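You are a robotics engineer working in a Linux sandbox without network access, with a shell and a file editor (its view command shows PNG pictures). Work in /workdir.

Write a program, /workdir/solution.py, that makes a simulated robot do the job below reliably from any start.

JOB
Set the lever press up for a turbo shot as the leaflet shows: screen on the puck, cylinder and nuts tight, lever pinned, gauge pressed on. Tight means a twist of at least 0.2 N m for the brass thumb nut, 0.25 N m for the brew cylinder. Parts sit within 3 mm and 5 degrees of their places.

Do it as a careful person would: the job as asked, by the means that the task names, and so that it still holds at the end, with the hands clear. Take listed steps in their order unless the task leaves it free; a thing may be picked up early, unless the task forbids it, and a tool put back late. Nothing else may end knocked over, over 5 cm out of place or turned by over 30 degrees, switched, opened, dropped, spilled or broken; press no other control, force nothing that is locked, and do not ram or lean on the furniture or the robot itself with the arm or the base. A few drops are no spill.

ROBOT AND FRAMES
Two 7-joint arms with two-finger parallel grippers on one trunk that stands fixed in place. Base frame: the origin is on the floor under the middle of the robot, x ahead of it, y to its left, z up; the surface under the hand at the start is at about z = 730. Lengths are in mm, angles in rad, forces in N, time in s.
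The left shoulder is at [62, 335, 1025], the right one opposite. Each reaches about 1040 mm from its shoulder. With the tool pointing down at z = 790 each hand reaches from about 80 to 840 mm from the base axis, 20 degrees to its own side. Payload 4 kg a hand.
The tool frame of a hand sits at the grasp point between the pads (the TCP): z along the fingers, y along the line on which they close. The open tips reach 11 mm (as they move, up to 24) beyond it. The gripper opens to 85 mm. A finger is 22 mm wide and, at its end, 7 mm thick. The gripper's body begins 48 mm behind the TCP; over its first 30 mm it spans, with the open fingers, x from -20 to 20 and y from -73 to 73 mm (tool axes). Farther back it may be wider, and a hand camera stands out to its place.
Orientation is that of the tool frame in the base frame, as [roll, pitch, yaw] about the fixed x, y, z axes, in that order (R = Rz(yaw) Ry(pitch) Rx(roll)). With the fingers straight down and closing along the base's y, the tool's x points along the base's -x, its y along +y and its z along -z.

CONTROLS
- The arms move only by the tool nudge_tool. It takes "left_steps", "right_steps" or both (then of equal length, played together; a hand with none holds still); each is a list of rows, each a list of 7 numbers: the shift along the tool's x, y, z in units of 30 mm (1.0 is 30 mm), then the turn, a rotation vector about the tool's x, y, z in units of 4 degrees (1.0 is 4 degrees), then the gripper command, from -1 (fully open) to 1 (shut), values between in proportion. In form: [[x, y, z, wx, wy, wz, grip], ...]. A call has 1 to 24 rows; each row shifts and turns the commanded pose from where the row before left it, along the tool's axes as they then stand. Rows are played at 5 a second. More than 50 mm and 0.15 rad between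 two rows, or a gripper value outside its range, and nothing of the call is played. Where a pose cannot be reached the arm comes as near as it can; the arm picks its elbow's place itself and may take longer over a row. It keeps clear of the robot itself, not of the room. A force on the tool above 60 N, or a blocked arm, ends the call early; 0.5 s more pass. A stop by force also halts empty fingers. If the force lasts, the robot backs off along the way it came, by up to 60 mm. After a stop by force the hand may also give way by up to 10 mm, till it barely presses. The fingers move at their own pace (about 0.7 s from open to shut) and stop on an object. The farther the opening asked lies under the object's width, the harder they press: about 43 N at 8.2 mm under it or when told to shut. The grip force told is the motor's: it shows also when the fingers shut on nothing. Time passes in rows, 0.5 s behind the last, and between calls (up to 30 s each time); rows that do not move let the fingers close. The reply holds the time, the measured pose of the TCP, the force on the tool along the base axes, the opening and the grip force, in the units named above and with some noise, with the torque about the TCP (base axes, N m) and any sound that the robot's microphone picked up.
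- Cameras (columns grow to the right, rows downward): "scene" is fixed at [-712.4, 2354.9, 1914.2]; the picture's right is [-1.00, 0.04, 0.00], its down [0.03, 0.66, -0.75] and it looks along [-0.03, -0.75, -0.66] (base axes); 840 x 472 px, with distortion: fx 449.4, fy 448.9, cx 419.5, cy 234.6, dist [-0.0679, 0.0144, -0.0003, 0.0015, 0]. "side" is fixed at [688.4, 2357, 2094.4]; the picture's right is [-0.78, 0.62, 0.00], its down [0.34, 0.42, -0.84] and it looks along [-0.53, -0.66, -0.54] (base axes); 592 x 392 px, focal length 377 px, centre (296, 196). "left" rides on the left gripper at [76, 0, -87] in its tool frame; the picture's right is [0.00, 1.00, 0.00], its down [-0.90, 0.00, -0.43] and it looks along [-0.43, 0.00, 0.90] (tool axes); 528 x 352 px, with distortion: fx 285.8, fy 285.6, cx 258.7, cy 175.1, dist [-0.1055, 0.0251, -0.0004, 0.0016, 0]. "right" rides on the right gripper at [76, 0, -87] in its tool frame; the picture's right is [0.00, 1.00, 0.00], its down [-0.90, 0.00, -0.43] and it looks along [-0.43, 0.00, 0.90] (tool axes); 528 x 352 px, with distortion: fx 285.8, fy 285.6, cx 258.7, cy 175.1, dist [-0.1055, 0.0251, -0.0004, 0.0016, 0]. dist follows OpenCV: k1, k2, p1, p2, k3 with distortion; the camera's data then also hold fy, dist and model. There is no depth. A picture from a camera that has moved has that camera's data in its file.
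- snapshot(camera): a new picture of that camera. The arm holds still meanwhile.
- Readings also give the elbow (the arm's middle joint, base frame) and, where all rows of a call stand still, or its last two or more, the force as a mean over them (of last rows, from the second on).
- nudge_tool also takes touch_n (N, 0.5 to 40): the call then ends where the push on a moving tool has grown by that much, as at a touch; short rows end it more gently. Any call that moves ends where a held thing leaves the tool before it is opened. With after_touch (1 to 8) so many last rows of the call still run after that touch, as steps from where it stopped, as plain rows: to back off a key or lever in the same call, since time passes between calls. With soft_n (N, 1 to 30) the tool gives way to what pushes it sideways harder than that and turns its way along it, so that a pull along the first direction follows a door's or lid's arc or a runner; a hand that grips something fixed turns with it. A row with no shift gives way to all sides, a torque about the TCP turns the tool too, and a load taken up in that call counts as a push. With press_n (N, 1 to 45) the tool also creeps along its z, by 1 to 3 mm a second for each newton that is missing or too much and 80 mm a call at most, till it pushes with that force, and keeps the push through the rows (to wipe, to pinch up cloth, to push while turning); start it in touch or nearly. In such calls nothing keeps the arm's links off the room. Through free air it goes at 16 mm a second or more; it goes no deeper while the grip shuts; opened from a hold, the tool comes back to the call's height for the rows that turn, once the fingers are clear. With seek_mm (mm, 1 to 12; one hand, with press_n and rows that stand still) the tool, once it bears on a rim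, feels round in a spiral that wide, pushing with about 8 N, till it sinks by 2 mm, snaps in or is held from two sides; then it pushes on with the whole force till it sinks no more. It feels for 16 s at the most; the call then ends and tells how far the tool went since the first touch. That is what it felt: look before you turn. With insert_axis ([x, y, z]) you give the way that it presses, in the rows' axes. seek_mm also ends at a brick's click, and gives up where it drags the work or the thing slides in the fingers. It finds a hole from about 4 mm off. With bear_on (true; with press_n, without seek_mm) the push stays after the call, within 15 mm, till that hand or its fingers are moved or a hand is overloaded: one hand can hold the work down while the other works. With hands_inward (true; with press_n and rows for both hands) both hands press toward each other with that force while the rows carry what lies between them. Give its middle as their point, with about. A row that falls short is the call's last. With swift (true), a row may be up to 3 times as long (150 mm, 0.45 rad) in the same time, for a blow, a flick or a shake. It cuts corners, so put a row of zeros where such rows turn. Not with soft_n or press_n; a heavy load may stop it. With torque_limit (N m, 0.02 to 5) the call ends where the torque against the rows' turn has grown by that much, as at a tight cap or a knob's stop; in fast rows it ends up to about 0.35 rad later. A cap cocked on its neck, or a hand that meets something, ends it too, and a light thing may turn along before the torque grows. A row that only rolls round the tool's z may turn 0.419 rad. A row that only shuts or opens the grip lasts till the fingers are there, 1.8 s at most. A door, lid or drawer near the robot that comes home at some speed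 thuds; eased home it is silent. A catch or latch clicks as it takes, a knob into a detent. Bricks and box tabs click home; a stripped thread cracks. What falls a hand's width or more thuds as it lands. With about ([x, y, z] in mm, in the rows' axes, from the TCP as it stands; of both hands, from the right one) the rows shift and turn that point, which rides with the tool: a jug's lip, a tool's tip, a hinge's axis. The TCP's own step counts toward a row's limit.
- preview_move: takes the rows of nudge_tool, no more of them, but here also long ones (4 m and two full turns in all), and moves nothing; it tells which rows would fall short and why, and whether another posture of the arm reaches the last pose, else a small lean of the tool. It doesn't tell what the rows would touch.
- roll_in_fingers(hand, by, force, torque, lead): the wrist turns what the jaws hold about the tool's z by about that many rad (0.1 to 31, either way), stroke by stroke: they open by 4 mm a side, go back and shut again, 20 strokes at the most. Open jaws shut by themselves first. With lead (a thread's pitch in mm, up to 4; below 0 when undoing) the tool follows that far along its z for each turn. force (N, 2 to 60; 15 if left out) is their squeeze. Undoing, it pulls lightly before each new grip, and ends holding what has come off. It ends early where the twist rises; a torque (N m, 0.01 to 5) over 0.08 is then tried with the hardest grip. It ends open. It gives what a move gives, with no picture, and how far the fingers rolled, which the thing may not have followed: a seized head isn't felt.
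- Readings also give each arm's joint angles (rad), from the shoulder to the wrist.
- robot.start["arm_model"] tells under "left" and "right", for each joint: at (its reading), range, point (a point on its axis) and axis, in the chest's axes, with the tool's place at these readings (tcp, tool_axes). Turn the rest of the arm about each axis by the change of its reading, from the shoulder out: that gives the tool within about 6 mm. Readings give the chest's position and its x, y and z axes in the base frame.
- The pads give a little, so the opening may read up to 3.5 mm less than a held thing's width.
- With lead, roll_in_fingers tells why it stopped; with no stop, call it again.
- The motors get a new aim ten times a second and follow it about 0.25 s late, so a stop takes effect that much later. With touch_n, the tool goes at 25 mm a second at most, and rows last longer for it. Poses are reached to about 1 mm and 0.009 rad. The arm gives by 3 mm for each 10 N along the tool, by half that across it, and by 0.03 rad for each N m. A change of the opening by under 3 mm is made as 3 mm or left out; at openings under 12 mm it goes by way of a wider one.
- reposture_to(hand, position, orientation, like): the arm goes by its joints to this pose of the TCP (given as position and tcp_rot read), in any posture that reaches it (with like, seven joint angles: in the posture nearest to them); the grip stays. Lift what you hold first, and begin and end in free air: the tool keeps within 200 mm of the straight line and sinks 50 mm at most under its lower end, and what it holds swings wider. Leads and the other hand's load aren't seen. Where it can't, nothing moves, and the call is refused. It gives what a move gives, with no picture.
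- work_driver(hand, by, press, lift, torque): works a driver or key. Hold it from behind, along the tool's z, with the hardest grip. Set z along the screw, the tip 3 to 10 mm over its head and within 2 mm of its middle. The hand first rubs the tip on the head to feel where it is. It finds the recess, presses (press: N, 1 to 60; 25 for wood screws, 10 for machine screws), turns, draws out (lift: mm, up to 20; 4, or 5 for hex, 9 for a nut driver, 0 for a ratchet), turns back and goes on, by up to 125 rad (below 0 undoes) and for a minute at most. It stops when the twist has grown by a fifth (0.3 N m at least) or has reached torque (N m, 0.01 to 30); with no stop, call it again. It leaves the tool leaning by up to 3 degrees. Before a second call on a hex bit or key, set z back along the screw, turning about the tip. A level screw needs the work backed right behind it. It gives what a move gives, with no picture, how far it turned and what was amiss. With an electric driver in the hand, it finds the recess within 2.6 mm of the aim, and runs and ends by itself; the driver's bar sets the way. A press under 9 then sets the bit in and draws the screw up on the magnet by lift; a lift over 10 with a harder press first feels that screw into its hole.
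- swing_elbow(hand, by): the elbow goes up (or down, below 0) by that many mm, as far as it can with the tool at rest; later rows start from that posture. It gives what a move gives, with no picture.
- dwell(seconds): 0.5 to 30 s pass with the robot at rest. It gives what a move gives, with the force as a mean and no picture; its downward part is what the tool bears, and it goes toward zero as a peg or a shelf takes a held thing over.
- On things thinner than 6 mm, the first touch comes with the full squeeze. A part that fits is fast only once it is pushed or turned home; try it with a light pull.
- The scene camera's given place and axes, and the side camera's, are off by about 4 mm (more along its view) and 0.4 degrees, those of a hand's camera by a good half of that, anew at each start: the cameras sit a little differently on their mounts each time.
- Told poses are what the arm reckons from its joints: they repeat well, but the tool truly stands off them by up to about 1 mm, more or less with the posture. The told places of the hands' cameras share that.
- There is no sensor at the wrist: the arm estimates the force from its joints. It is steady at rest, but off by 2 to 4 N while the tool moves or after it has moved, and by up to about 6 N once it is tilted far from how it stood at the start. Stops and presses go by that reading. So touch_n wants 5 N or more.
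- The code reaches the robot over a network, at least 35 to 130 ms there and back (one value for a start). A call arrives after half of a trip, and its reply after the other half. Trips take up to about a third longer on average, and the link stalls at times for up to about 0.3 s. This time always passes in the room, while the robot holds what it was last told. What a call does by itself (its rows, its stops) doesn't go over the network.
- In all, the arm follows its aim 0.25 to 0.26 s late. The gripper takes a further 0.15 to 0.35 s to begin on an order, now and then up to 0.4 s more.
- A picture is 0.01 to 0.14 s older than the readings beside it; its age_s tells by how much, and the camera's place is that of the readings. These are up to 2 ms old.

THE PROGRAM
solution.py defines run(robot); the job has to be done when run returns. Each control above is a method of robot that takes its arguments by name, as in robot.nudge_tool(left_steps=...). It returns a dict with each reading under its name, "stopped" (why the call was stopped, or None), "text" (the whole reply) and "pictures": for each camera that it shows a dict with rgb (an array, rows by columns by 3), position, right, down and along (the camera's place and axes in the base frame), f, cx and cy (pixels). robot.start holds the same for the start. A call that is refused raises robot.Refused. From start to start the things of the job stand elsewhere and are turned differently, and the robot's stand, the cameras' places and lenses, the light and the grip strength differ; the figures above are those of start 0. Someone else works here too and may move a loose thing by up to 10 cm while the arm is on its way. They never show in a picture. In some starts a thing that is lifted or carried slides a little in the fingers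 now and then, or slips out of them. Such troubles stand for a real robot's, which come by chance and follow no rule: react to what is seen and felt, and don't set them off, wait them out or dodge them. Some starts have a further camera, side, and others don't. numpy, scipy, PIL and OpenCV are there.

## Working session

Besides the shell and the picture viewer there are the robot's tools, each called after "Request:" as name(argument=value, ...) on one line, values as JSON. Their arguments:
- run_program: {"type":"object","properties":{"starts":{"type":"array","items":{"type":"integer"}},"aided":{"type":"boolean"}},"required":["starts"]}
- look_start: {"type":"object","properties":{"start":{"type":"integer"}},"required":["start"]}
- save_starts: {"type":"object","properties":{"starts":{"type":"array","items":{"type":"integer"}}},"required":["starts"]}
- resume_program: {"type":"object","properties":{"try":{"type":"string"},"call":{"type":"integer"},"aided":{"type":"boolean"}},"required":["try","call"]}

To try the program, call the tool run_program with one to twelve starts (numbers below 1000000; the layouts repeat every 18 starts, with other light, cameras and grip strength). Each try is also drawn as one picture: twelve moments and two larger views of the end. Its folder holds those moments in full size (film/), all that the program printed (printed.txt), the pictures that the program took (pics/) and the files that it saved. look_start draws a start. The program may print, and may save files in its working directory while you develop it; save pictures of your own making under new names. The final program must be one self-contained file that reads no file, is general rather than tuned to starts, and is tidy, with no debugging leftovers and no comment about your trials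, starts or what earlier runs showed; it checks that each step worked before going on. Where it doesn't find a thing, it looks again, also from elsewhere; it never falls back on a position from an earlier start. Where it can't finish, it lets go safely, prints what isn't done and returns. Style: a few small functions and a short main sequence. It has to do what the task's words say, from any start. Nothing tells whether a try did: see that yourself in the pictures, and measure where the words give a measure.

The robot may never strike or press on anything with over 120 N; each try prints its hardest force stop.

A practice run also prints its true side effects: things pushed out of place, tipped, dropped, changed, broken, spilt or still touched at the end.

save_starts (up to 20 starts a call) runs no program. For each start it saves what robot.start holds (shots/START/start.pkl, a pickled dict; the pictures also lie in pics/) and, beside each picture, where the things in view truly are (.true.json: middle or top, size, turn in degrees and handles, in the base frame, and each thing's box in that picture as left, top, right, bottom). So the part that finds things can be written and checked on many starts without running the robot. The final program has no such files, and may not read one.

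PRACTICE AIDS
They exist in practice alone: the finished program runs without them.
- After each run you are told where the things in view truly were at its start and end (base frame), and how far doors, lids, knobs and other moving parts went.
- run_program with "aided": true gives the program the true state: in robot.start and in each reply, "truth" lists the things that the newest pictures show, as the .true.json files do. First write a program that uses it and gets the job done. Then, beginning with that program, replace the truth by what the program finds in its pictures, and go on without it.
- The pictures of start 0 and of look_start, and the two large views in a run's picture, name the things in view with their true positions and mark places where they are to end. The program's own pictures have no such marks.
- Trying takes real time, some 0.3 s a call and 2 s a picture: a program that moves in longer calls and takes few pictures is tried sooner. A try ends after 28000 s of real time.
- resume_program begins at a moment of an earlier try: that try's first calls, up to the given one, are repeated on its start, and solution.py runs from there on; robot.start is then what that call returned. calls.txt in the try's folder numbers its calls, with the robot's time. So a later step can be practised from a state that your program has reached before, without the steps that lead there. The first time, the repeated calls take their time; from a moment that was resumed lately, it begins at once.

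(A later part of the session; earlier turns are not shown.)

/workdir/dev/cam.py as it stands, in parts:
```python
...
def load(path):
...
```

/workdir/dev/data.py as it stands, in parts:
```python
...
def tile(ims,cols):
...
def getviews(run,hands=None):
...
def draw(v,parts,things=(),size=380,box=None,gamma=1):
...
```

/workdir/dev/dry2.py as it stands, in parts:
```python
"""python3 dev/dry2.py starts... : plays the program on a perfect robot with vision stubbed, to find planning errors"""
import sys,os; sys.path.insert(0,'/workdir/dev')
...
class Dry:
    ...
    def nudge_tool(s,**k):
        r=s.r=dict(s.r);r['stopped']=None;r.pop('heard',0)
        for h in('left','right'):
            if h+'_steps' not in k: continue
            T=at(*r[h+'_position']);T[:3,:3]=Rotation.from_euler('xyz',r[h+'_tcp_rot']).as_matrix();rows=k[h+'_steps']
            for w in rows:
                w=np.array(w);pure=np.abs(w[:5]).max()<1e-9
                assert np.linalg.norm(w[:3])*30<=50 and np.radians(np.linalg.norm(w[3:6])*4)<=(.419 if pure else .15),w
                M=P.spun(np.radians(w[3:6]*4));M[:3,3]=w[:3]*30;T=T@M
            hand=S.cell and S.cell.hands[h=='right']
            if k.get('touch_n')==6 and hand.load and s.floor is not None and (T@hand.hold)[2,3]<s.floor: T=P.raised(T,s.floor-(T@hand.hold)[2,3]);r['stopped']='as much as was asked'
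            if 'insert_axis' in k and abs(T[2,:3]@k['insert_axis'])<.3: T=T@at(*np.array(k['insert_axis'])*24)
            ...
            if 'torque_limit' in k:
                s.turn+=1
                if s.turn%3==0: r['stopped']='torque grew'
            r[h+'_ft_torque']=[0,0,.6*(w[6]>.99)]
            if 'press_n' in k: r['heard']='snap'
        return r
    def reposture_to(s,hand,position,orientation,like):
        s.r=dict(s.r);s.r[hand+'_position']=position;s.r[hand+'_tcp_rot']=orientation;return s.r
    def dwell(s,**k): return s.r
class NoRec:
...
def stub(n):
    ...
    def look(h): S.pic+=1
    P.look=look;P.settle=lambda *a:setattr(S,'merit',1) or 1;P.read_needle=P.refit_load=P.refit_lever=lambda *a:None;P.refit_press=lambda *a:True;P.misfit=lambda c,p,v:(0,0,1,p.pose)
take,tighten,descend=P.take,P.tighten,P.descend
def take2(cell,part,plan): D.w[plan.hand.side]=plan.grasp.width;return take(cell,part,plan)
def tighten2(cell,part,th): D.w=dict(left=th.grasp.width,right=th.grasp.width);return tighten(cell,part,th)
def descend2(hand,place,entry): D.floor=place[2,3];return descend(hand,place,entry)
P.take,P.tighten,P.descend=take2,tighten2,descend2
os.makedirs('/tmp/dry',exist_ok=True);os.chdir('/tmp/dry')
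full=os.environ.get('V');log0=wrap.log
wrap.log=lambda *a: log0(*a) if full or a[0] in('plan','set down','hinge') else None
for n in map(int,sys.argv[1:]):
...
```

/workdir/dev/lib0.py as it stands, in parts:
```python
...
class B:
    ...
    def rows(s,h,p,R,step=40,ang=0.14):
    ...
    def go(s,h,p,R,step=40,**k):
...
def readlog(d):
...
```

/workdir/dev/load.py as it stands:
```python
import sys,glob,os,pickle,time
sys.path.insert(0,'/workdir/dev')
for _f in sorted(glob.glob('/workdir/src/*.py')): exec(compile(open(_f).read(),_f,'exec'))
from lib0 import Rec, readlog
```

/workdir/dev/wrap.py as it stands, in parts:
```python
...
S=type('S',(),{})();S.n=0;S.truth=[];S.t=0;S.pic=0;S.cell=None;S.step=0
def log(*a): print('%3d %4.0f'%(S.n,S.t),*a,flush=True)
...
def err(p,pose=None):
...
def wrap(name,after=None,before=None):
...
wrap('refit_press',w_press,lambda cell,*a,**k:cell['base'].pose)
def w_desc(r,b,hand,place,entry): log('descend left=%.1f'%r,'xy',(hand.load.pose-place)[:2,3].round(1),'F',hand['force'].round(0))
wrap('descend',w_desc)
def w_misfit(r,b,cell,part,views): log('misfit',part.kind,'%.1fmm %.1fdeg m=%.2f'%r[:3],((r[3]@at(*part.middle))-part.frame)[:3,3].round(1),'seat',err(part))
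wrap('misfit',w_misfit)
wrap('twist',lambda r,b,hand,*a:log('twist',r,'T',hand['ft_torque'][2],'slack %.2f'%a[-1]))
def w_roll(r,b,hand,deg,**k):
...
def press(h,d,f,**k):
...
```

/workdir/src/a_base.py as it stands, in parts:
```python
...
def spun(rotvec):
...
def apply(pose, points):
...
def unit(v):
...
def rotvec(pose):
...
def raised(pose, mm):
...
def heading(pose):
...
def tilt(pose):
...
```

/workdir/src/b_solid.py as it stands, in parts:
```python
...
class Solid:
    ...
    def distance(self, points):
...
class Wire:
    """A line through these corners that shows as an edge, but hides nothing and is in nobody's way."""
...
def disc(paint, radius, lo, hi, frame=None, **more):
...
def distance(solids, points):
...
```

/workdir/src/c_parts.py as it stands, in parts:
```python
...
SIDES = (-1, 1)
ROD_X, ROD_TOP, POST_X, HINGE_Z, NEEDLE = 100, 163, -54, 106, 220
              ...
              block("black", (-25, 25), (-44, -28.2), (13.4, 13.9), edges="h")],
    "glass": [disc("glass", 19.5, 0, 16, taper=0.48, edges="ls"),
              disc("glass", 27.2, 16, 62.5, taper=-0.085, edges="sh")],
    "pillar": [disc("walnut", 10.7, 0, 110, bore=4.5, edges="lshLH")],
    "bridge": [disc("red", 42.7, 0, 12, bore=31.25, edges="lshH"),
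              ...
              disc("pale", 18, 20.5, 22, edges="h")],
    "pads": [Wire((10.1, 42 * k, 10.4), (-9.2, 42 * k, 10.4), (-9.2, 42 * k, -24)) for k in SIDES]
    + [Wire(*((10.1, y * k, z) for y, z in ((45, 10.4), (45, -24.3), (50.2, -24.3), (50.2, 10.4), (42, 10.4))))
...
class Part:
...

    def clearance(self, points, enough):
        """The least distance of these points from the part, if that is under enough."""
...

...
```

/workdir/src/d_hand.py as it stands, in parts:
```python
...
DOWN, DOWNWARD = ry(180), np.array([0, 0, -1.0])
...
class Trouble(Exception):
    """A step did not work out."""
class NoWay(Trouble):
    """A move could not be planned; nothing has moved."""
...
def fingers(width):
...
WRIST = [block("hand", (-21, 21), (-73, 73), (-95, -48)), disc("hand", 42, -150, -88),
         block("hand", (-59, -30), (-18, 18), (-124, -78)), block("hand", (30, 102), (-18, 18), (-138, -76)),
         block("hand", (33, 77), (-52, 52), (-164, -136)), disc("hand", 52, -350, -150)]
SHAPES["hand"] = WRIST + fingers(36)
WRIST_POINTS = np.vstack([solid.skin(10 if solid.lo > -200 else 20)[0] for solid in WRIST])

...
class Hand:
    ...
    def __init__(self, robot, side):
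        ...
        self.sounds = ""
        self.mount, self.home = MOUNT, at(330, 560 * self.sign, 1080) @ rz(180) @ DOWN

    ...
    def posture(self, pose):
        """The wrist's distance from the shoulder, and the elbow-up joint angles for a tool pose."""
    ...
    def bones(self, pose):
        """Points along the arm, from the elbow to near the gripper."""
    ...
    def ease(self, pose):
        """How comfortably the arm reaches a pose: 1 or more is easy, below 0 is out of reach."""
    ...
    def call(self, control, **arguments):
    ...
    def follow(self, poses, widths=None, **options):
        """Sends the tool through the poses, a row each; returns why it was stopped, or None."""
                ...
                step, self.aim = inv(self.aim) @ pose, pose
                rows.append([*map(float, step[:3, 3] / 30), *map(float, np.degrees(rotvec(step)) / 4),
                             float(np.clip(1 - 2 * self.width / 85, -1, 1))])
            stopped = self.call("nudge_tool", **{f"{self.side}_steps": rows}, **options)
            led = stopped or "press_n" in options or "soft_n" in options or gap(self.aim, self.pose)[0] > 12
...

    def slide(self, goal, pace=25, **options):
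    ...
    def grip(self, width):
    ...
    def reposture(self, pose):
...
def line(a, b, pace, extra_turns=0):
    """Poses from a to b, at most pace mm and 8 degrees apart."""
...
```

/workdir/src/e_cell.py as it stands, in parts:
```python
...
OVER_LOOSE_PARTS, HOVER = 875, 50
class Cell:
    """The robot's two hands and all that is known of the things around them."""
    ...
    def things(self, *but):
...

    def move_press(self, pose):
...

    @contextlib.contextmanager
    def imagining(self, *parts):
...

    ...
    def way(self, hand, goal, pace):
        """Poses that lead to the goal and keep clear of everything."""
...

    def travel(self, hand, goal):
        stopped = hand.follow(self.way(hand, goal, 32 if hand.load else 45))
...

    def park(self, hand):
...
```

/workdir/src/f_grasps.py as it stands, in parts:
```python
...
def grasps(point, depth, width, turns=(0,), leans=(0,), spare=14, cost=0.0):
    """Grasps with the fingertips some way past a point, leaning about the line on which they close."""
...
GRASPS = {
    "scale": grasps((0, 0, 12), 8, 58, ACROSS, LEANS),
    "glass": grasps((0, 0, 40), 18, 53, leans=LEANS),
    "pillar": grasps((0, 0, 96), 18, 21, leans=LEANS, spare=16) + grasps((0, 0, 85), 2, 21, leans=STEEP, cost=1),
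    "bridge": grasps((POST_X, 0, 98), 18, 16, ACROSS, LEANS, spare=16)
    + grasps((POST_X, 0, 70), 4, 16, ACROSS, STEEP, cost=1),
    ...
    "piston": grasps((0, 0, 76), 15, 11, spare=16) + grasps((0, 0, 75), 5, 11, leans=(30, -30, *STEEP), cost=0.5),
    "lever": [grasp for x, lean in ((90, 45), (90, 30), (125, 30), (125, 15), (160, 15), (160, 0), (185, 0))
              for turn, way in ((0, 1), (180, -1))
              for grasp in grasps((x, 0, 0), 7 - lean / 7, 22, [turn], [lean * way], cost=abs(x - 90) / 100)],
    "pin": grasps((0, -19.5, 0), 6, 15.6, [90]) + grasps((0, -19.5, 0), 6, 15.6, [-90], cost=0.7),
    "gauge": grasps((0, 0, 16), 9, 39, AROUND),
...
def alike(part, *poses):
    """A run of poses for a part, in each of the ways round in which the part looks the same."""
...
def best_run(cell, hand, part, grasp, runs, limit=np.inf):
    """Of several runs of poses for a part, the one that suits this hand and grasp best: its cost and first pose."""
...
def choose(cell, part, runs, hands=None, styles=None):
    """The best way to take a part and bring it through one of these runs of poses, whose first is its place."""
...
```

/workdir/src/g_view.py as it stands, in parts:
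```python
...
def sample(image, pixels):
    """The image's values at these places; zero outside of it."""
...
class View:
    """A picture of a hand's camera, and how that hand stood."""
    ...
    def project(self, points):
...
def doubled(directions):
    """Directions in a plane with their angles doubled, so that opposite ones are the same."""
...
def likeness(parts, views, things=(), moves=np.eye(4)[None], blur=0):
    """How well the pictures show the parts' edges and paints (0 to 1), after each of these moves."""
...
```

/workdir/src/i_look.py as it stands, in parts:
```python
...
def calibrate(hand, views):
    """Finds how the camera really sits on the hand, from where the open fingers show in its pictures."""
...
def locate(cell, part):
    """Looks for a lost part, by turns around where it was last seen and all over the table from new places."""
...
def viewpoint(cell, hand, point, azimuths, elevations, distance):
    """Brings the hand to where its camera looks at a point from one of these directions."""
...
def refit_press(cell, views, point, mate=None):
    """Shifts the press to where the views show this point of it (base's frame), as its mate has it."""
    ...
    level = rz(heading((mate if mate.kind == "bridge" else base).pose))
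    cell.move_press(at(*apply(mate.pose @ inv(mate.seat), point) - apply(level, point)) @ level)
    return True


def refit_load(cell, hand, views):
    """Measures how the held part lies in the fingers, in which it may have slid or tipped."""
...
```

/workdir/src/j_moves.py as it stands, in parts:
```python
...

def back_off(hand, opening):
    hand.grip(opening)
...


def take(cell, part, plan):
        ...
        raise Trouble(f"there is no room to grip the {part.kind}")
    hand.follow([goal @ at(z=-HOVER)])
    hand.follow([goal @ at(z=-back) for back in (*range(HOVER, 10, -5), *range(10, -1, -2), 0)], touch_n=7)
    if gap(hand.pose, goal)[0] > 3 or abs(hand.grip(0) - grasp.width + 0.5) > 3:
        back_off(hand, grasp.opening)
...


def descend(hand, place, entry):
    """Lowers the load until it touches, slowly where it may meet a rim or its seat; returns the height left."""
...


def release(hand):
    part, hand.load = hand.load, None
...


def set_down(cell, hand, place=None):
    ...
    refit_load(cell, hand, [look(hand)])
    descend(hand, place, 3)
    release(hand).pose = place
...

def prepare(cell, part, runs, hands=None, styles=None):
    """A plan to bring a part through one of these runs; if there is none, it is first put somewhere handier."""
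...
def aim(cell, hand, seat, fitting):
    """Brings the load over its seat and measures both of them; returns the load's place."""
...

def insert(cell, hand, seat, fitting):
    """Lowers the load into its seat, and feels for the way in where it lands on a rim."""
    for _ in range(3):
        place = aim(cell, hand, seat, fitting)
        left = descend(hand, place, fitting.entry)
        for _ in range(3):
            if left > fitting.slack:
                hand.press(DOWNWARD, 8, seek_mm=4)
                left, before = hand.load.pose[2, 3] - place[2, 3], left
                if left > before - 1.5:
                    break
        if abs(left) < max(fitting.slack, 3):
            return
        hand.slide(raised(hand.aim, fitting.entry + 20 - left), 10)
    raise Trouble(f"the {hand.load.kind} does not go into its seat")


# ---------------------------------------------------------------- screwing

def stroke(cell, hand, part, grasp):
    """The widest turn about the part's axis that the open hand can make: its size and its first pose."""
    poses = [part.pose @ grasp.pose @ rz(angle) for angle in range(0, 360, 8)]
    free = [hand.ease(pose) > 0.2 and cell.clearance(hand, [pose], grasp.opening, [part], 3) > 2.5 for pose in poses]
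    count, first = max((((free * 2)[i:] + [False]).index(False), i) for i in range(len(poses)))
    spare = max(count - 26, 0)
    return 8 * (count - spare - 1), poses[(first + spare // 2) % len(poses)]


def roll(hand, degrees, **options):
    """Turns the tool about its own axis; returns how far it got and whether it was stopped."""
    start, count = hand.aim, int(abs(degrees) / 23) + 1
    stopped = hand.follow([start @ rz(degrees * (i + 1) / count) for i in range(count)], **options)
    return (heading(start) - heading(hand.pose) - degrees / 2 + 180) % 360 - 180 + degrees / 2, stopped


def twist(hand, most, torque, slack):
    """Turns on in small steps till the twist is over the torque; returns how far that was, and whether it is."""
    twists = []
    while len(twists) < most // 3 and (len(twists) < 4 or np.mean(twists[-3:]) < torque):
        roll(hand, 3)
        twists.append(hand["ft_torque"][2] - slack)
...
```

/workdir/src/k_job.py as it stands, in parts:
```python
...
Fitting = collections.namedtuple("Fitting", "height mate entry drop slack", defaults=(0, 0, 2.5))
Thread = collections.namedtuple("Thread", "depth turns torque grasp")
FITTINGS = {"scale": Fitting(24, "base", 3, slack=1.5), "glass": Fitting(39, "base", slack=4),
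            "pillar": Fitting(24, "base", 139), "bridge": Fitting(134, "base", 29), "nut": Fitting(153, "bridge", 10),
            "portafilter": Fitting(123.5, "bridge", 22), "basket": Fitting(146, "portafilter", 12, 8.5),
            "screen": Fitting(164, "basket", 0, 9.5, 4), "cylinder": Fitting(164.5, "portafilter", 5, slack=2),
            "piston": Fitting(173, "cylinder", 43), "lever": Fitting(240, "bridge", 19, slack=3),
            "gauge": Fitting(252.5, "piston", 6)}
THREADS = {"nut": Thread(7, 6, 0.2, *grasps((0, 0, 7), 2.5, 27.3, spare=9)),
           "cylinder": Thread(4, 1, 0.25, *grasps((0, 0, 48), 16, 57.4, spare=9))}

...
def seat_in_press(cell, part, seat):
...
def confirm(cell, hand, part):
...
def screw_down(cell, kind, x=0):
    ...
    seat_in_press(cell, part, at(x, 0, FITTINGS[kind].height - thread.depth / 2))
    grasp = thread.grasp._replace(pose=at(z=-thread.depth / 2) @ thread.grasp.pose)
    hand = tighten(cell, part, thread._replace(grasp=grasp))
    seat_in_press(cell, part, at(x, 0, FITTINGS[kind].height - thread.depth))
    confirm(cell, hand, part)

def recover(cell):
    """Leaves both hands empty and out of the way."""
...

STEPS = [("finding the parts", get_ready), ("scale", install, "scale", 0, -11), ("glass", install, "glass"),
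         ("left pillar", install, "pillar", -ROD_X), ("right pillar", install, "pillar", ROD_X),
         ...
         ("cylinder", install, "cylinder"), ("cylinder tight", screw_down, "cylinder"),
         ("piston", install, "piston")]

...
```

View /workdir/v/a.png

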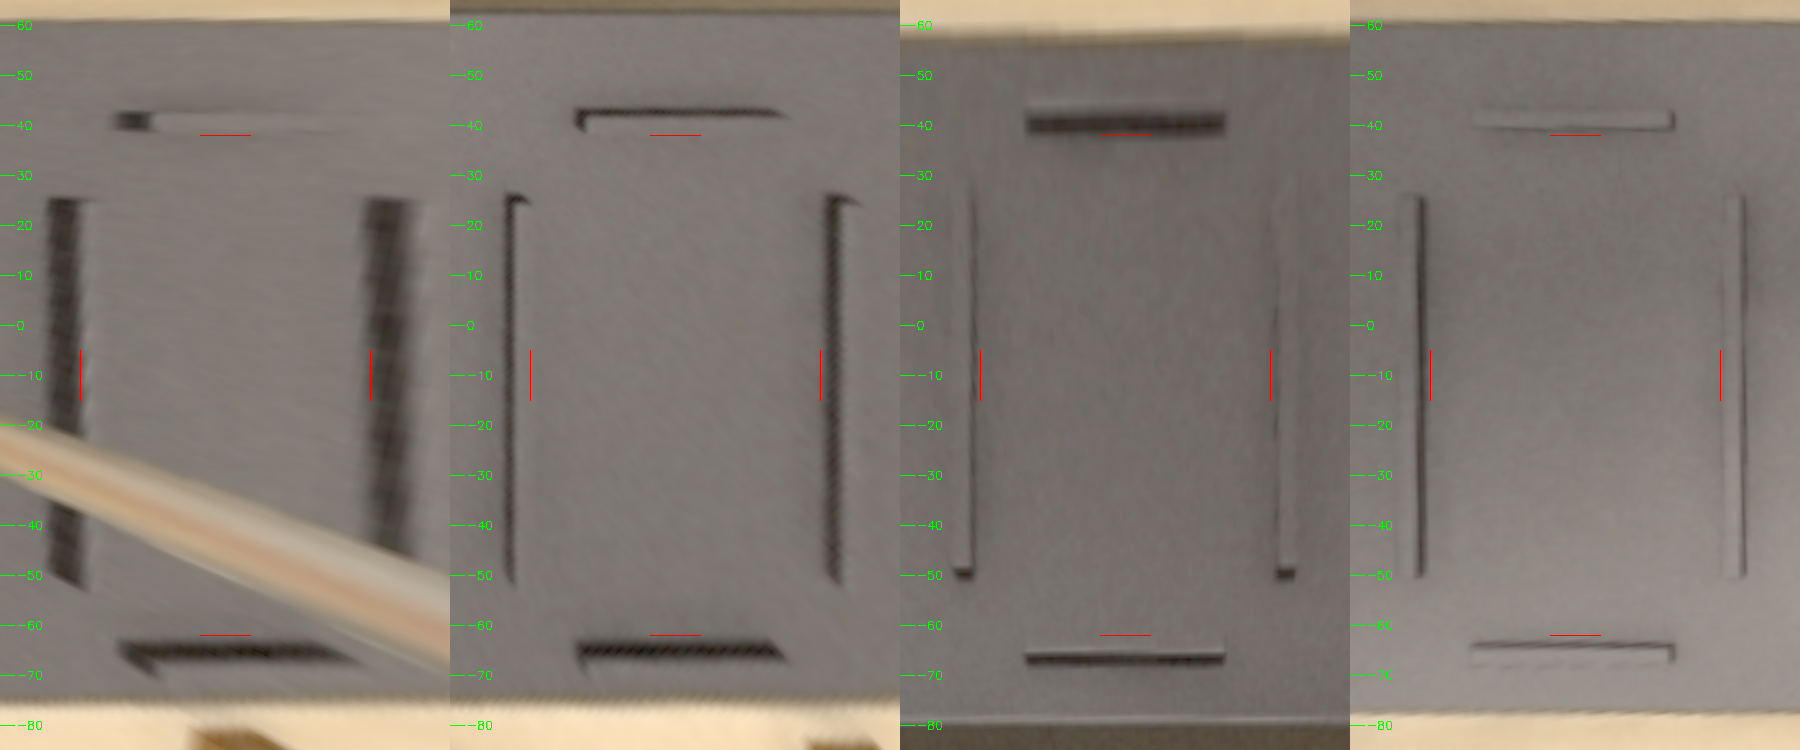

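```bash
cd /workdir
cat > dev/rv.py <<'EOF'
"""python3 dev/rv.py RUN call[:kinds][:zoom] ... -> v/a.png ; pictures of a wrapped run with the state (before that look) drawn in"""
import sys; sys.path.insert(0,'/workdir/dev')
from data import *
import wrap
def rundir(r): return glob.glob(f'/workdir/runs/{r}*')[0] if not r.startswith('/') else r
@functools.lru_cache(1)
def loadrun(r):
    d=rundir(r);L=readlog(d);ST={};f=open(d+'/states.pkl','rb')
    while True:
        try: s=pickle.load(f);ST[s['n']+1]=s
        except EOFError: break
    return L,ST
AM=pickle.load(open('/workdir/shots/71/start.pkl','rb'))['arm_model']
def scene(r,n,at_call=None):
    """cell and view of call n"""
    L,ST=loadrun(r);last=next(x for name,k,x in L[n::-1] if 'left_position' in x)
    class R: start=dict(last,arm_model=AM)
    c=Cell(R);st=ST[at_call or n]
    for p,(k,pose,seat,ls) in zip(c.parts,st['parts']): p.pose,p.seat,p.last_seen=pose,seat,ls
    for h,m,(l,hold,g,w) in zip(c.hands,st['mounts'],st['hands']): h.mount=m;h.load=None if l is None else c.parts[l];h.hold=hold;h.grasp=g and Grasp(*g);h.width=w
    side=L[n][1]['camera'];h=c.hands[side=='right'];v=View(h,L[n][2]['pictures'][side]);v.name=str(n);v.truth=L[n][2].get('truth')
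    return c,v
if __name__=='__main__':
    ims=[]
    for a in sys.argv[2:]:
        n,kinds,z=(a.split(':')+['',''])[:3];c,v=scene(sys.argv[1],int(n));T=c.things()
        ps=[p for p in T if p.kind in kinds.split(',')] if kinds else [p for p in T if p.kind not in('board','leaflet')]
        if z:
            uv=v.project(apply(ps[0].pose,ps[0].middle));r=int(z);box=(uv[0]-r,uv[1]-r*2/3,uv[0]+r,uv[1]+r*2/3)
        else: box=(0,0,528,352)
        ims.append(draw(v,ps if kinds!='-' else [],T,size=750,box=box))
    cv2.imwrite('/workdir/v/a.png',tile(ims,2 if len(ims)>1 else 1))
EOF
(ulimit -v 3000000; timeout 200 python3 dev/rv.py 032 47:glass:130 49:glass:130 55:glass:130 60:glass:130 && echo ok)
```

```text
ok
```

View /workdir/v/a.png

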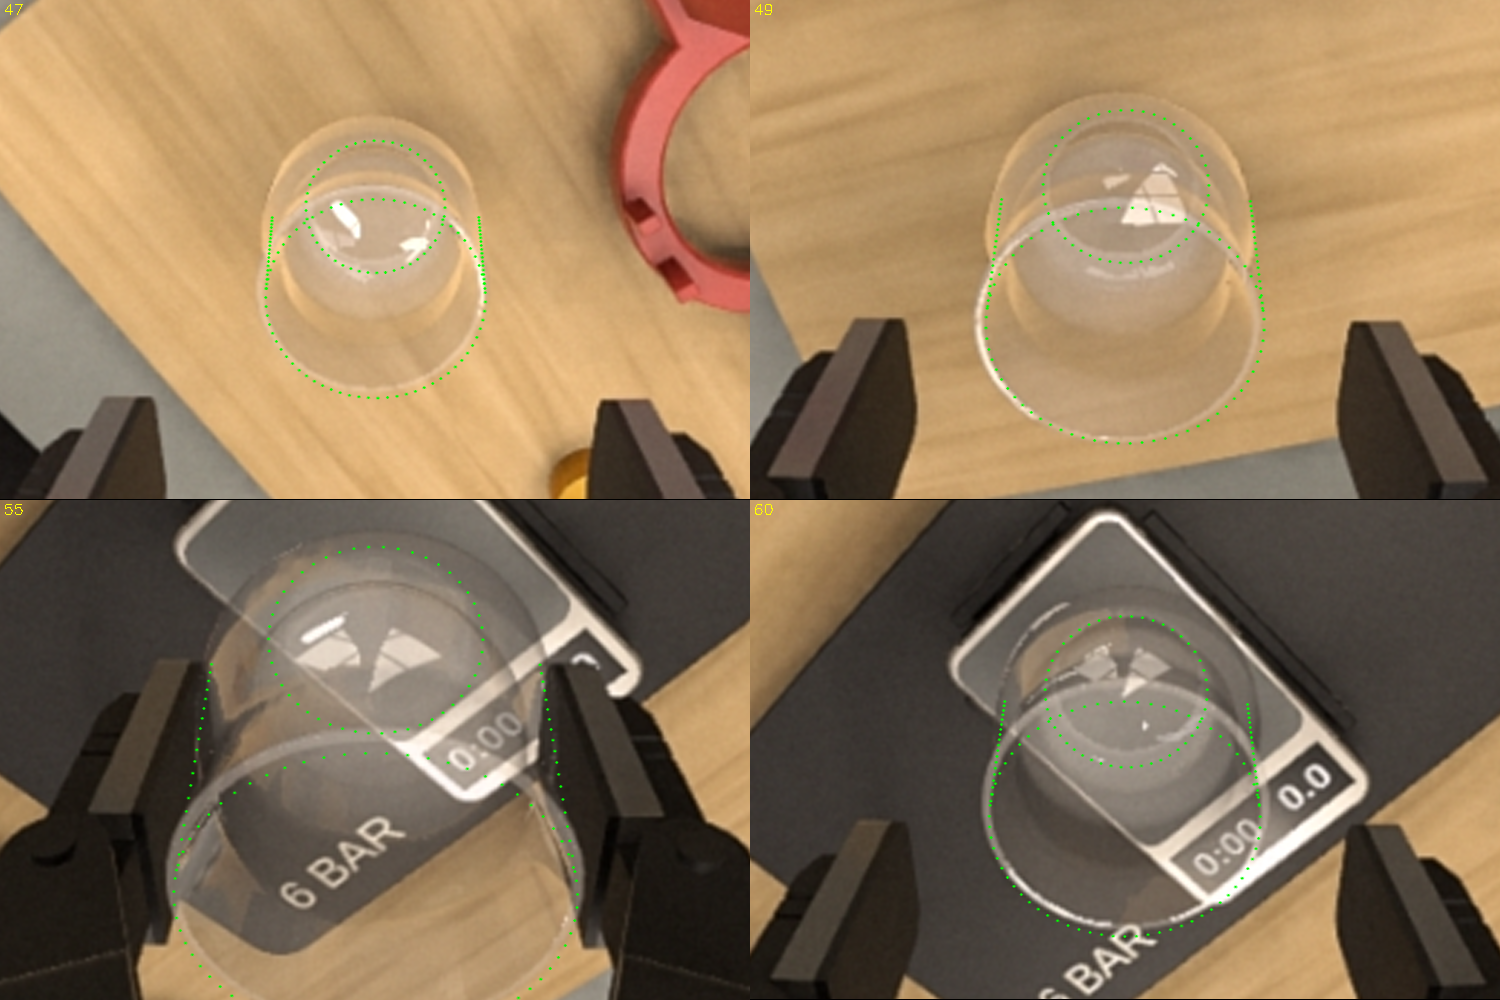

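```bash
cd /workdir; python3 - <<'EOF'
def sub(f,a,b,n=1):
    s=open(f).read(); assert s.count(a)>=1,(f,a); open(f,'w').write(s.replace(a,b) if n==0 else s.replace(a,b,n))
EOF
cat > /tmp/gl.py <<'EOF'
import sys; sys.path.insert(0,'/workdir/dev')
from rv import *
V=[scene('032',n)[1] for n in (47,49)]
H,W=getviews('/workdir/runs/031_start71');calibrate(H,W)
g=[x for x in W[0].truth if x['name']=='shot glass'];print(g[0]['centre'],g[0]['size'] if 'size' in g[0] else g[0])
V+=[v for v in W[:5] if any(x['name']=='shot glass' and x['centre']==g[0]['centre'] for x in v.truth)]
for v in V: v.hand.mount0=getattr(v.hand,'mount0',v.hand.mount); v.hand.mount=v.hand.mount0@at(z=-1.1)
print([ (v.name,[x['centre'] for x in v.truth if x['name']=='shot glass']) for v in V])
a=np.radians(np.arange(0,360,4));U=np.c_[np.cos(a),np.sin(a),0*a];T=np.c_[-np.sin(a),np.cos(a),0*a]
def ring(v,c,r,z):
    P=U*r+[*c,740+z];uv=v.project(P);t=unit(v.project(P+.2*T)-uv);n=t[:,::-1]*[-1,1]
    return np.maximum((sample(v.edges,uv[None])[0]*doubled(n)).sum(1),0).mean()
best=[]
for dx in np.arange(-1.5,1.6,.5):
  for dy in np.arange(-1.5,1.6,.5):
    for r in np.arange(22,26.1,.25):
      for z in np.arange(60,64.1,.5):
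        best.append((np.mean([ring(v,np.array([x['centre'][:2] for x in v.truth if x['name']=='shot glass'][0])+[dx,dy],r,z) for v in V]),dx,dy,r,z))
best.sort(reverse=True);print(np.array(best[:8]))
_,dx,dy,_,_=best[0]
for v in V[:2]+V[-2:]:
  c=np.array([x['centre'][:2] for x in v.truth if x['name']=='shot glass'][0])+[dx,dy]
  print(v.name,'rim',[int(100*ring(v,c,r,62)) for r in np.arange(21,26.1,.25)])
M=np.array([[np.mean([ring(v,np.array([x['centre'][:2] for x in v.truth if x['name']=='shot glass'][0])+[dx,dy],r,z) for v in V]) for r in np.arange(16,30,.5)] for z in range(0,30,2)])
print((M*100).astype(int))
ims=[]
for v in V[2:]:
    c=np.array([x['centre'][:2] for x in v.truth if x['name']=='shot glass'][0])+[dx,dy];p=Part('glass',at(*c,740));ims.append(draw(v,[p],size=480))
cv2.imwrite('/workdir/v/a.png',tile(ims,4))
EOF
(ulimit -v 3000000; timeout 300 python3 /tmp/gl.py)
```

```text
[335.0, 234.0, 771.0] [54.0, 54.0, 62.0]
[('47', [[335.0, 234.0, 771.0]]), ('49', [[335.0, 234.0, 771.0]]), ('4', [[335.0, 234.0, 771.0]]), ('6', [[335.0, 234.0, 771.0]]), ('8', [[335.0, 234.0, 771.0]]), ('10', [[335.0, 234.0, 771.0]]), ('12', [[335.0, 234.0, 771.0]])]
[[ 0.43 -0.5   0.5  24.5  61.  ]
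 [ 0.43 -0.5   0.5  24.75 61.  ]
 [ 0.42 -1.    1.   23.5  61.5 ]
 [ 0.41 -0.5   0.   24.5  61.  ]
 [ 0.4  -1.    1.   23.75 61.5 ]
 [ 0.4  -1.5   1.   23.75 61.  ]
 [ 0.4   0.5   0.5  23.5  62.  ]
 [ 0.4  -1.5   1.   23.5  61.  ]]
47 rim [7, 9, 14, 21, 32, 43, 48, 48, 43, 35, 29, 31, 41, 50, 52, 46, 36, 25, 16, 13, 13]
49 rim [8, 7, 11, 20, 30, 38, 42, 40, 38, 43, 47, 47, 44, 40, 35, 33, 28, 21, 14, 10, 9]
10 rim [7, 12, 21, 30, 37, 37, 33, 30, 33, 39, 47, 51, 45, 35, 26, 24, 27, 26, 21, 16, 13]
12 rim [0, 0, 0, 0, 0, 0, 0, 0, 0, 0, 0, 0, 0, 0, 0, 0, 0, 0, 0, 0, 0]
[[27 31 29 22 17 21 23 18 13 11 11 12 12 12 13 14 15 16 16 15 15 16 16 14 13 12 11 10]
 [20 16 15 19 22 20 17 17 17 17 17 16 15 15 15 16 16 16 16 15 15 15 16 15 13 12 12 11]
 [14 14 13 15 18 19 16 17 20 17 15 19 21 21 18 17 17 17 17 16 15 15 15 15 13 12 12 11]
 [12 13 14 13 14 17 18 17 17 19 19 20 19 18 19 21 20 18 16 16 17 16 16 16 16 14 12 12]
 [15 15 15 16 16 16 17 18 17 19 20 19 18 19 19 18 16 17 20 19 17 17 16 17 18 17 14 13]
 [22 22 19 16 17 18 19 20 20 19 19 18 15 14 13 12 14 17 20 19 20 22 21 20 20 20 17 15]
 [21 23 24 23 21 21 19 19 19 19 18 17 14 12 11 12 13 13 14 18 22 21 21 25 27 25 19 14]
 [17 20 22 23 22 23 26 28 25 19 16 14 12 10  9  9 10 11 14 17 21 22 21 21 28 30 22 15]
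 [16 16 18 22 24 25 25 25 23 20 16 15 14 11  9  9 10 12 15 17 20 22 20 18 22 27 23 17]
 [16 17 20 24 25 24 22 20 17 14 14 14 15 16 14 12 11 13 16 18 20 21 19 16 17 22 22 17]
 [18 19 20 21 20 19 17 15 13 13 13 14 15 16 15 15 16 17 18 18 18 19 18 15 15 18 19 17]
 [15 17 18 18 17 16 14 13 13 13 13 14 15 17 18 18 17 17 15 16 18 19 19 16 16 17 17 16]
 [16 17 17 15 13 12 13 12 12 14 15 16 17 20 23 21 18 15 14 13 15 19 21 21 21 20 16 14]
 [14 14 14 13 12 11 12 13 13 14 18 22 23 24 26 24 17 14 13 13 13 16 19 21 23 20 15 13]
 [16 14 14 14 13 13 12 13 15 16 20 22 23 24 23 20 15 12 12 12 14 17 20 23 24 18 13 11]]
```

```bash
cd /workdir; cat > dev/sub.py <<'EOF'
def sub(f,a,b,n=1):
    f='/workdir/'+(f if '/' in f else 'src/'+f);s=open(f).read(); assert s.count(a)>=1,(f,a); open(f,'w').write(s.replace(a,b) if n==0 else s.replace(a,b,n))
def cut(f,a,b,new):
    """replace from the start of a up to (not including) b; b=None: to the end"""
    f='/workdir/'+(f if '/' in f else 'src/'+f);s=open(f).read();i=s.index(a);j=len(s) if b is None else s.index(b,i+1);open(f,'w').write(s[:i]+new+s[j:])
EOF
python3 - <<'EOF'
import sys; sys.path.insert(0,'/workdir/dev')
from sub import *
cut('c_parts.py','    "glass": [','    "pillar"','''    "glass": [disc("glass", 17, 0, 14.5, taper=0.7, edges="l"),
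              disc("glass", 27.4, 14.5, 61.7, taper=-0.069, bore=22.6, edges="lshH")],
''')
cut('c_parts.py','    "pads": [','    "board"','''    "pads": [Wire((10.1, 42.4 * k, 10.4), (-9.2, 42.4 * k, 10.4), (-9.2, 42.4 * k, -24)) for k in SIDES]
    + [Wire(*((10.1, y * k, z) for y, z in ((45.4, 10.4), (45.4, -24.3), (50.7, -24.3), (50.7, 10.4), (42.4, 10.4))))
       for k in SIDES],
''')
sub('d_hand.py','SHAPES["hand"] = WRIST + fingers(36)\n','')
cut('e_cell.py','    @contextlib.contextmanager','    def clearance','')
sub('d_hand.py','at(330, 560 * self.sign, 1080)','at(420, 560 * self.sign, 1080)')
sub('d_hand.py','''                rows.append([*map(float, step[:3, 3] / 30), *map(float, np.degrees(rotvec(step)) / 4),
                             float(np.clip(1 - 2 * self.width / 85, -1, 1))])
''','''                row = [*step[:3, 3] / 30, *np.degrees(rotvec(step)) / 4, 1 - 2 * self.width / 85]
                rows.append(np.round(row, 6).tolist())
''')
cut('e_cell.py','    def travel(',None,'''    def travel(self, hand, goal, again=True):
        stopped = hand.follow(self.way(hand, goal, 32 if hand.load else 45))
        if not stopped and gap(hand.pose, goal)[0] > 4 and again:
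            self.travel(hand, hand.home, False)
            hand.reposture(hand.home)
            self.travel(hand, goal, False)
        elif stopped or gap(hand.pose, goal)[0] > (200 if goal is hand.home else 5):
            raise Trouble(f"the {hand.side} hand did not arrive ({stopped})")

    def park(self, hand):
        """Takes the hand out of the way, and its arm back into the plain posture."""
        if gap(hand.pose, hand.home)[0] > 10:
            self.travel(hand, hand.home)
        if not hand.load and np.abs(hand["joint angles"] - hand.posture(hand.home)[1]).max() > 0.4:
            hand.reposture(hand.home)
''')
cut('f_grasps.py','    "lever": [grasp for x, lean','    "pin": grasps','''    "lever": [grasp for x, turn, lean, cost in ((90, 180, -30, 0), (90, 180, -15, 0.3), (125, 180, -15, 0.6),
                                                (125, 180, 0, 1), (160, 180, 0, 1.5), (90, 0, 45, 1), (125, 0, 30, 1.3),
                                                (160, 0, 15, 1.8), (185, 0, 0, 2.3))
              for grasp in grasps((x, 0, 0), 8 - abs(lean) / 8, 22, [turn], [lean], cost=cost)],
''')
sub('i_look.py','''    cell.move_press(at(*apply(mate.pose @ inv(mate.seat), point) - apply(level, point)) @ level)
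''','''    x, y, _ = apply(mate.pose @ inv(mate.seat), point) - apply(level, point)
    cell.move_press(at(x, y, BOARD_Z) @ level)
''')
cut('j_moves.py','def descend(','def release(','''def advance(hand, place, entry, way=DOWNWARD):
    """Moves the load on until it touches, slowly where it may meet a rim or its seat; returns what is left to go."""
    goal, backs = place @ inv(hand.hold), [entry + 7]
    while backs[-1] > -4:
        backs.append(backs[-1] - (5 if 12 < backs[-1] < entry - 5 else 2))
    poses = [at(*-way * back) @ goal for back in backs]
    if not hand.slide(poses[0], 5, touch_n=7):
        hand.follow(poses, touch_n=6)
    return (place - hand.load.pose)[:3, 3] @ way


def feel_in(hand, place, fitting, way=DOWNWARD):
    """Brings the load into its seat, feeling for the way in where it meets a rim; draws back if that fails."""
    left = advance(hand, place, fitting.entry, way)
    for _ in range(3):
        if left > fitting.slack:
            hand.press(way, 8, seek_mm=4)
            left, before = (place - hand.load.pose)[:3, 3] @ way, left
            if left > before - 1.5:
                break
    if abs(left) >= max(fitting.slack, 3):
        hand.slide(at(*-way * (fitting.entry + 15 - left)) @ hand.aim, 10)
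    return abs(left) < max(fitting.slack, 3)


''')
sub('j_moves.py','    descend(hand, place, 3)','    advance(hand, place, 3)')
cut('j_moves.py','def insert(',None,'''def insert(cell, hand, seat, fitting):
    if not any(feel_in(hand, aim(cell, hand, seat, fitting), fitting) for _ in range(3)):
        raise Trouble(f"the {hand.load.kind} does not go into its seat")


# ---------------------------------------------------------------- screwing

def widest_stroke(cell, hand, part, grasp):
    """The widest turn about the part's axis that the open hand can make: its merit, its size and its first pose."""
    poses = [part.pose @ grasp.pose @ rz(angle) for angle in range(0, 360, 8)]
    free = [hand.ease(pose) > 0.2 and cell.clearance(hand, [pose], grasp.opening, [part], 3) > 2.5 for pose in poses]
    count, first = max((((free * 2)[i:] + [False]).index(False), i) for i in range(len(poses)))
    spare = max(count - 26, 0)
    sweep, start = 8 * (count - spare - 1), poses[(first + spare // 2) % len(poses)]
    return sweep + 30 * min(hand.ease(start @ rz(sweep / 2)), 2), sweep, start


def rolls(start, degrees):
    count = int(abs(degrees) / 23) + 1
    return [start @ rz(degrees * (i + 1) / count) for i in range(count)]


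def roll(hand, degrees, **options):
    """Turns the tool about its own axis; returns how far it got and whether it was stopped."""
    start = hand.aim
    stopped = hand.follow(rolls(start, degrees), **options)
    return (heading(start) - heading(hand.pose) - degrees / 2 + 180) % 360 - 180 + degrees / 2, stopped


def regrip(hand, grasp, degrees):
    """Opens, turns back, shuts again and bears down a little."""
    poses = [hand.aim, raised(hand.aim, 1), *rolls(raised(hand.aim, 1), -degrees)]
    hand.follow(poses + [poses[-1], raised(poses[-1], -1)], [grasp.opening] * len(poses) + [0, 0])
    return abs(hand["opening"] - grasp.width) < 3


def twist(hand, most, torque):
    """Turns on in small steps till the twist reads over this torque; returns how far that was, and whether it does."""
    twists = []
    while len(twists) < most // 3 and (len(twists) < 6 or np.mean(twists[-4:]) < torque):
        roll(hand, 3)
        twists.append(hand["ft_torque"][2])
    return 3 * len(twists), np.mean(twists[-4:]) >= torque


def screw(hand, thread, grasp, sweep):
    """Turns the part between the open fingers, stroke by stroke; returns whether it came tight."""
    idle, total, angle, stopped = [], 0, 0, None
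    while total < 360 * (thread.turns + 2) and regrip(hand, grasp, angle):
        idle.append(hand["ft_torque"][2])
        if stopped:
            (angle, tight), stopped = twist(hand, min(sweep, 45), np.mean(idle) + thread.torque + 0.06), None
            if tight:
                roll(hand, -thread.play)
                return True
        else:
            angle, stopped = roll(hand, sweep, torque_limit=0.3)
        total += max(angle, 40)
    return False


def tighten(cell, part, thread):
    """Screws a part home that stands on its thread; returns the hand that did it."""
    grasp, base = thread.grasp, cell["base"]
    (_, sweep, start), hand = max(((widest_stroke(cell, hand, part, grasp), hand) for hand in cell.hands),
                                  key=lambda pair: pair[0][0])
    if sweep < 24:
        raise NoWay(f"there is no room to turn the {part.kind}")
    start, hand.width = inv(base.pose) @ start, grasp.opening
    cell.travel(hand, base.pose @ start @ at(z=-HOVER))
    refit_press(cell, [look(hand)], (inv(base.pose) @ part.frame)[:3, 3])
    tight = approach(hand, base.pose @ start) and screw(hand, thread, grasp, sweep)
    back_off(hand, grasp.opening)
    if not tight:
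        raise Trouble(f"the {part.kind} does not come tight")
    return hand


# ---------------------------------------------------------------- lever and pin, with both hands

HINGE, PIN_HOME = at(POST_X, 0, 240), at(y=-4)


def room_between(hand, pose, other, other_pose):
    """Roughly the room between the two hands and between their arms."""
    points = apply(inv(pose) @ other_pose, other.points(30))
    arms = np.linalg.norm(hand.bones(pose)[:, None] - other.bones(other_pose), axis=2).min() - 120
    return min(distance(WRIST + fingers(36), points).min(), arms)


def plan_hinge(cell):
    """For lever and pin each the run of poses, the hand and the grasp, so that both hands have room at the hinge."""
    lever, pin, hinge = cell["lever"], cell["pin"], cell["base"].pose @ HINGE
    lever_run, options = [raised(hinge, 1), raised(hinge, 50)], []
    pin_runs = alike(pin, hinge @ PIN_HOME, hinge @ at(y=-50))

    def cost(part, hand, grasp, run):
        taking = best_run(cell, hand, part, grasp, alike(part, part.pose), 4)[0]
        return grasp.cost + taking + best_run(cell, hand, part, grasp, [run])[0]

    for hand in cell.hands:
        other = cell.other(hand)
        levers = [(cost(lever, hand, grasp, lever_run), grasp) for grasp in GRASPS["lever"]]
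        pins = [(cost(pin, other, grasp, run), grasp, run) for grasp in GRASPS["pin"] for run in pin_runs
                if tilt(run[0] @ grasp.pose @ DOWN) < 62]
        for (first, grasp), (second, pin_grasp, run) in itertools.product(levers, pins):
            if first + second < np.inf:
                room = room_between(hand, hinge @ grasp.pose, other, run[0] @ pin_grasp.pose)
                if room > 8:
                    options.append((first + second + max(45 - room, 0) / 12,
                                    ([lever_run], [hand], [grasp]), ([run], [other], [pin_grasp])))
    if not options:
        raise NoWay("the hands have no room together at the hinge")
    return min(options, key=lambda option: option[0])[1:]


def hinge_offset(cell, views):
    """Where the views show the post's hole, and the lever's pose relative to that."""
    base, bridge, lever = cell["base"], cell["bridge"], cell["lever"]
    if not refit_press(cell, views, HINGE[:3, 3], bridge):
        raise Trouble("the hinge cannot be seen")
    fit([bridge], views, base.pose @ HINGE, [0.7, 0.3, 1, 0.1, 0.2, 0.1], cell.things(bridge))
    hole = bridge.pose @ inv(bridge.seat) @ HINGE
    fit([lever], views, hole @ at(x=40), [2, 0.4, 2, 0.3, 2, 0.3], cell.things(lever))
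    cell.move_press(base.pose)
    return hole, inv(hole) @ lever.pose


def align_lever(cell, holder, viewer):
    """Shifts the lever till the other hand's camera shows its hole before the post's; returns that hole's pose."""
    hinge = cell["base"].pose @ HINGE
    back = heading(hinge) + 90
    if not viewpoint(cell, viewer, hinge[:3, 3], [back, back - 20, back - 35, back + 15], [20, 30, 40], 170):
        return hinge
    for _ in range(4):
        hole, off = hinge_offset(cell, [look(viewer)])
        if np.hypot(off[0, 3], off[2, 3]) < 0.5:
            break
        off = at(off[0, 3], 0, off[2, 3]) @ spun([0, rotvec(off)[1], 0])
        holder.follow(line(holder.aim, hole @ inv(off) @ inv(hole) @ holder.aim, 2) + [holder.aim][:0])
    return hole
''')
sub('j_moves.py','''    hand.follow([goal @ at(z=-HOVER)])
    hand.follow([goal @ at(z=-back) for back in (*range(HOVER, 10, -5), *range(10, -1, -2), 0)], touch_n=7)
    if gap(hand.pose, goal)[0] > 3 or abs(hand.grip(0) - grasp.width + 0.5) > 3:''','''    if not approach(hand, goal) or abs(hand.grip(0) - grasp.width + 0.5) > 3:''')
sub('j_moves.py','''def back_off(''','''def approach(hand, goal):
    """Brings the open fingers from their hovering pose to the goal, unless they touch something first."""
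    hand.slide(goal @ at(z=-HOVER))
    hand.follow([goal @ at(z=-back) for back in (*range(HOVER - 5, 10, -5), *range(10, -1, -2), 0)], touch_n=7)
    return gap(hand.pose, goal)[0] < 3


def back_off(''')
sub('j_moves.py',''' + [holder.aim][:0])''',''')''')
f='k_job.py'
sub(f,'"depth turns torque grasp"','"depth turns torque play grasp"')
sub(f,'Thread(7, 6, 0.2, *grasps((0, 0, 7), 2.5, 27.3, spare=9))','Thread(7, 6, 0.2, 0, *grasps((0, 0, 3.5), 2.5, 27.3, spare=9))')
sub(f,'Thread(4, 1, 0.25, *grasps((0, 0, 48), 16, 57.4, spare=9))','Thread(4, 1, 0.25, 3.7, *grasps((0, 0, 46), 16, 57.4, spare=9))')
sub(f,'''    grasp = thread.grasp._replace(pose=at(z=-thread.depth / 2) @ thread.grasp.pose)
    hand = tighten(cell, part, thread._replace(grasp=grasp))
''','''    hand = tighten(cell, part, thread)
''')
sub(f,'''"gauge": Fitting(252.5, "piston", 6)}''','''"pin": Fitting(240, "bridge", 28), "gauge": Fitting(252.5, "piston", 6)}''')
sub(f,'''def recover(cell):''','''def hinge_lever(cell):
    """One hand holds the lever on the post while the other pushes the pin through both."""
    base, lever, pin = cell["base"], cell["lever"], cell["pin"]
    for part in (lever, pin):
        if part.pose is None:
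            locate(cell, part)
    for_lever, for_pin = plan_hinge(cell)
    prepare(cell, lever, *for_lever)
    pin_plan = prepare(cell, pin, *for_pin)
    pin_seat = inv(base.pose @ HINGE) @ pin_plan.placed
    take(cell, pin, pin_plan)
    cell.park(pin_plan.hand)
    lever_plan = choose(cell, lever, *for_lever)
    if not lever_plan:
        raise Trouble("the lever cannot be taken")
    holder, pusher = lever_plan.hand, pin_plan.hand
    take(cell, lever, lever_plan)
    insert(cell, holder, HINGE, FITTINGS["lever"])
    for _ in range(3):
        place = align_lever(cell, holder, pusher) @ pin_seat
        cell.travel(pusher, place @ at(y=-45) @ inv(pusher.hold))
        refit_load(cell, pusher, [look(pusher)])
        if feel_in(pusher, place, FITTINGS["pin"], place[:3, 1]):
            break
    else:
        cell.park(pusher)
        raise Trouble("the pin does not go through the hinge")
    seat_in_press(cell, release(pusher), HINGE @ PIN_HOME)
    cell.park(pusher)
    seat_in_press(cell, release(holder), HINGE @ ry(1.5))
    confirm(cell, holder, lever)


def recover(cell):''')
sub(f,'"scale", 0, -11)','"scale", 0, -12)')
sub(f,'''("piston", install, "piston")]''','''("piston", install, "piston"), ("lever and pin", hinge_lever), ("gauge", install, "gauge")]''')
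f='dev/wrap.py'
sub(f,"def w_desc(r,b,hand,place,entry): log('descend left=%.1f'%r,'xy',(hand.load.pose-place)[:2,3].round(1)","def w_desc(r,b,hand,place,*a): log('advance left=%.1f'%r,'xyz',(hand.load.pose-place)[:3,3].round(1)")
sub(f,"wrap('descend',w_desc)","""wrap('advance',w_desc)
wrap('hinge_offset',lambda r,b,cell,views:log('hinge off',r[1][:3,3].round(1),np.degrees(P.rotvec(r[1])).round(1),'m=%.2f'%P.likeness([cell['lever']],views,cell.things(cell['lever']))[0],err(cell['lever'])))
def w_ph(r,b,cell):
    (lr,),(h,),(g,)=r[0];(pr,),(o,),(pg,)=r[1];H=cell['base'].pose@P.HINGE
    log('hinge','lever',h.side,g.pose[:3,3].round(),g.pose[0,0].round(1),'pin cost',pg.cost,'lean %.0f'%tilt(pr[0]@pg.pose@P.DOWN),'room %.0f'%P.room_between(h,H@g.pose,o,pr[0]@pg.pose),'cpu %.1f'%S.cpu)
wrap('plan_hinge',w_ph)
wrap('viewpoint',lambda r,b,cell,hand,*a:log('view',r,'el %.0f'%(tilt(hand.pose@hand.mount)-90)))""")
sub(f,"'slack %.2f'%a[-1]","'need %.2f'%a[-1]")
f='dev/dry2.py'
sub(f,"take,tighten,descend=P.take,P.tighten,P.descend","take,tighten,descend=P.take,P.tighten,P.advance")
sub(f,"def descend2(hand,place,entry): D.floor=place[2,3];return descend(hand,place,entry)\nP.take,P.tighten,P.descend=","def descend2(hand,place,entry,way=P.DOWNWARD): D.floor=(place[:3,3],way);return descend(hand,place,entry,way)\nP.take,P.tighten,P.advance=")
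sub(f,"s.floor is not None and (T@hand.hold)[2,3]<s.floor: T=P.raised(T,s.floor-(T@hand.hold)[2,3]);","s.floor is not None and (over:=((T@hand.hold)[:3,3]-s.floor[0])@s.floor[1])>0: T=at(*-over*s.floor[1])@T;")
sub(f,"P.refit_press=lambda *a:True;","P.refit_press=lambda *a:True;P.hinge_offset=lambda c,v:(c['base'].pose@P.HINGE,at());")
sub(f,"r[h+'_ft_torque']=[0,0,.6*(w[6]>.99)]","r[h+'_ft_torque']=[0,0,.6*(w[6]>.99 and len(rows)==1)]")
sub(f,"('plan','set down','hinge')","('plan','set down','hinge','view')")
sub(f,"s.r[hand+'_tcp_rot']=orientation;","s.r[hand+'_tcp_rot']=orientation;s.r[hand+'_joint angles']=like;")
EOF
(ulimit -v 3000000; timeout 300 python3 dev/dry2.py 71 2>&1 | tail -30)
```

```text
#### start 71
 16   25 plan scale right cost 0.11 lean 0 cpu 0.0
 28   52 plan glass left cost 0.02 lean 0 cpu 0.1
 40   78 plan pillar left cost 0.02 lean 0 cpu 0.0
 53  108 plan pillar left cost 0.63 lean 15 cpu 0.1
 66  141 plan bridge left cost 0.15 lean 0 cpu 0.0
 78  166 plan nut right cost 0.81 lean 0 cpu 0.2
110  221 plan nut right cost 0.56 lean 0 cpu 0.1
142  284 plan portafilter right cost 0.21 lean 0 cpu 0.0
154  308 plan basket right cost 0.40 lean 8 cpu 0.1
166  333 plan screen right cost 1.07 lean 8 cpu 0.3
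178  356 plan cylinder right cost 0.04 lean 0 cpu 0.0
210  412 plan piston right cost 0.03 lean 0 cpu 0.0
222  438 hinge lever right [100.  -0.  17.] 0.9 pin cost 0.7 lean 30 room 56 cpu 1.8
222  438 plan lever right cost 1.77 lean 30 cpu 0.0
234  466 set down pin [405.  88. 746.]
234  466 plan pin left cost 2.99 lean 30 cpu 1.7
251  508 view True el 40
260  527 plan gauge right cost 2.08 lean 0 cpu 0.1
calls 274 t 554 pics 81
```

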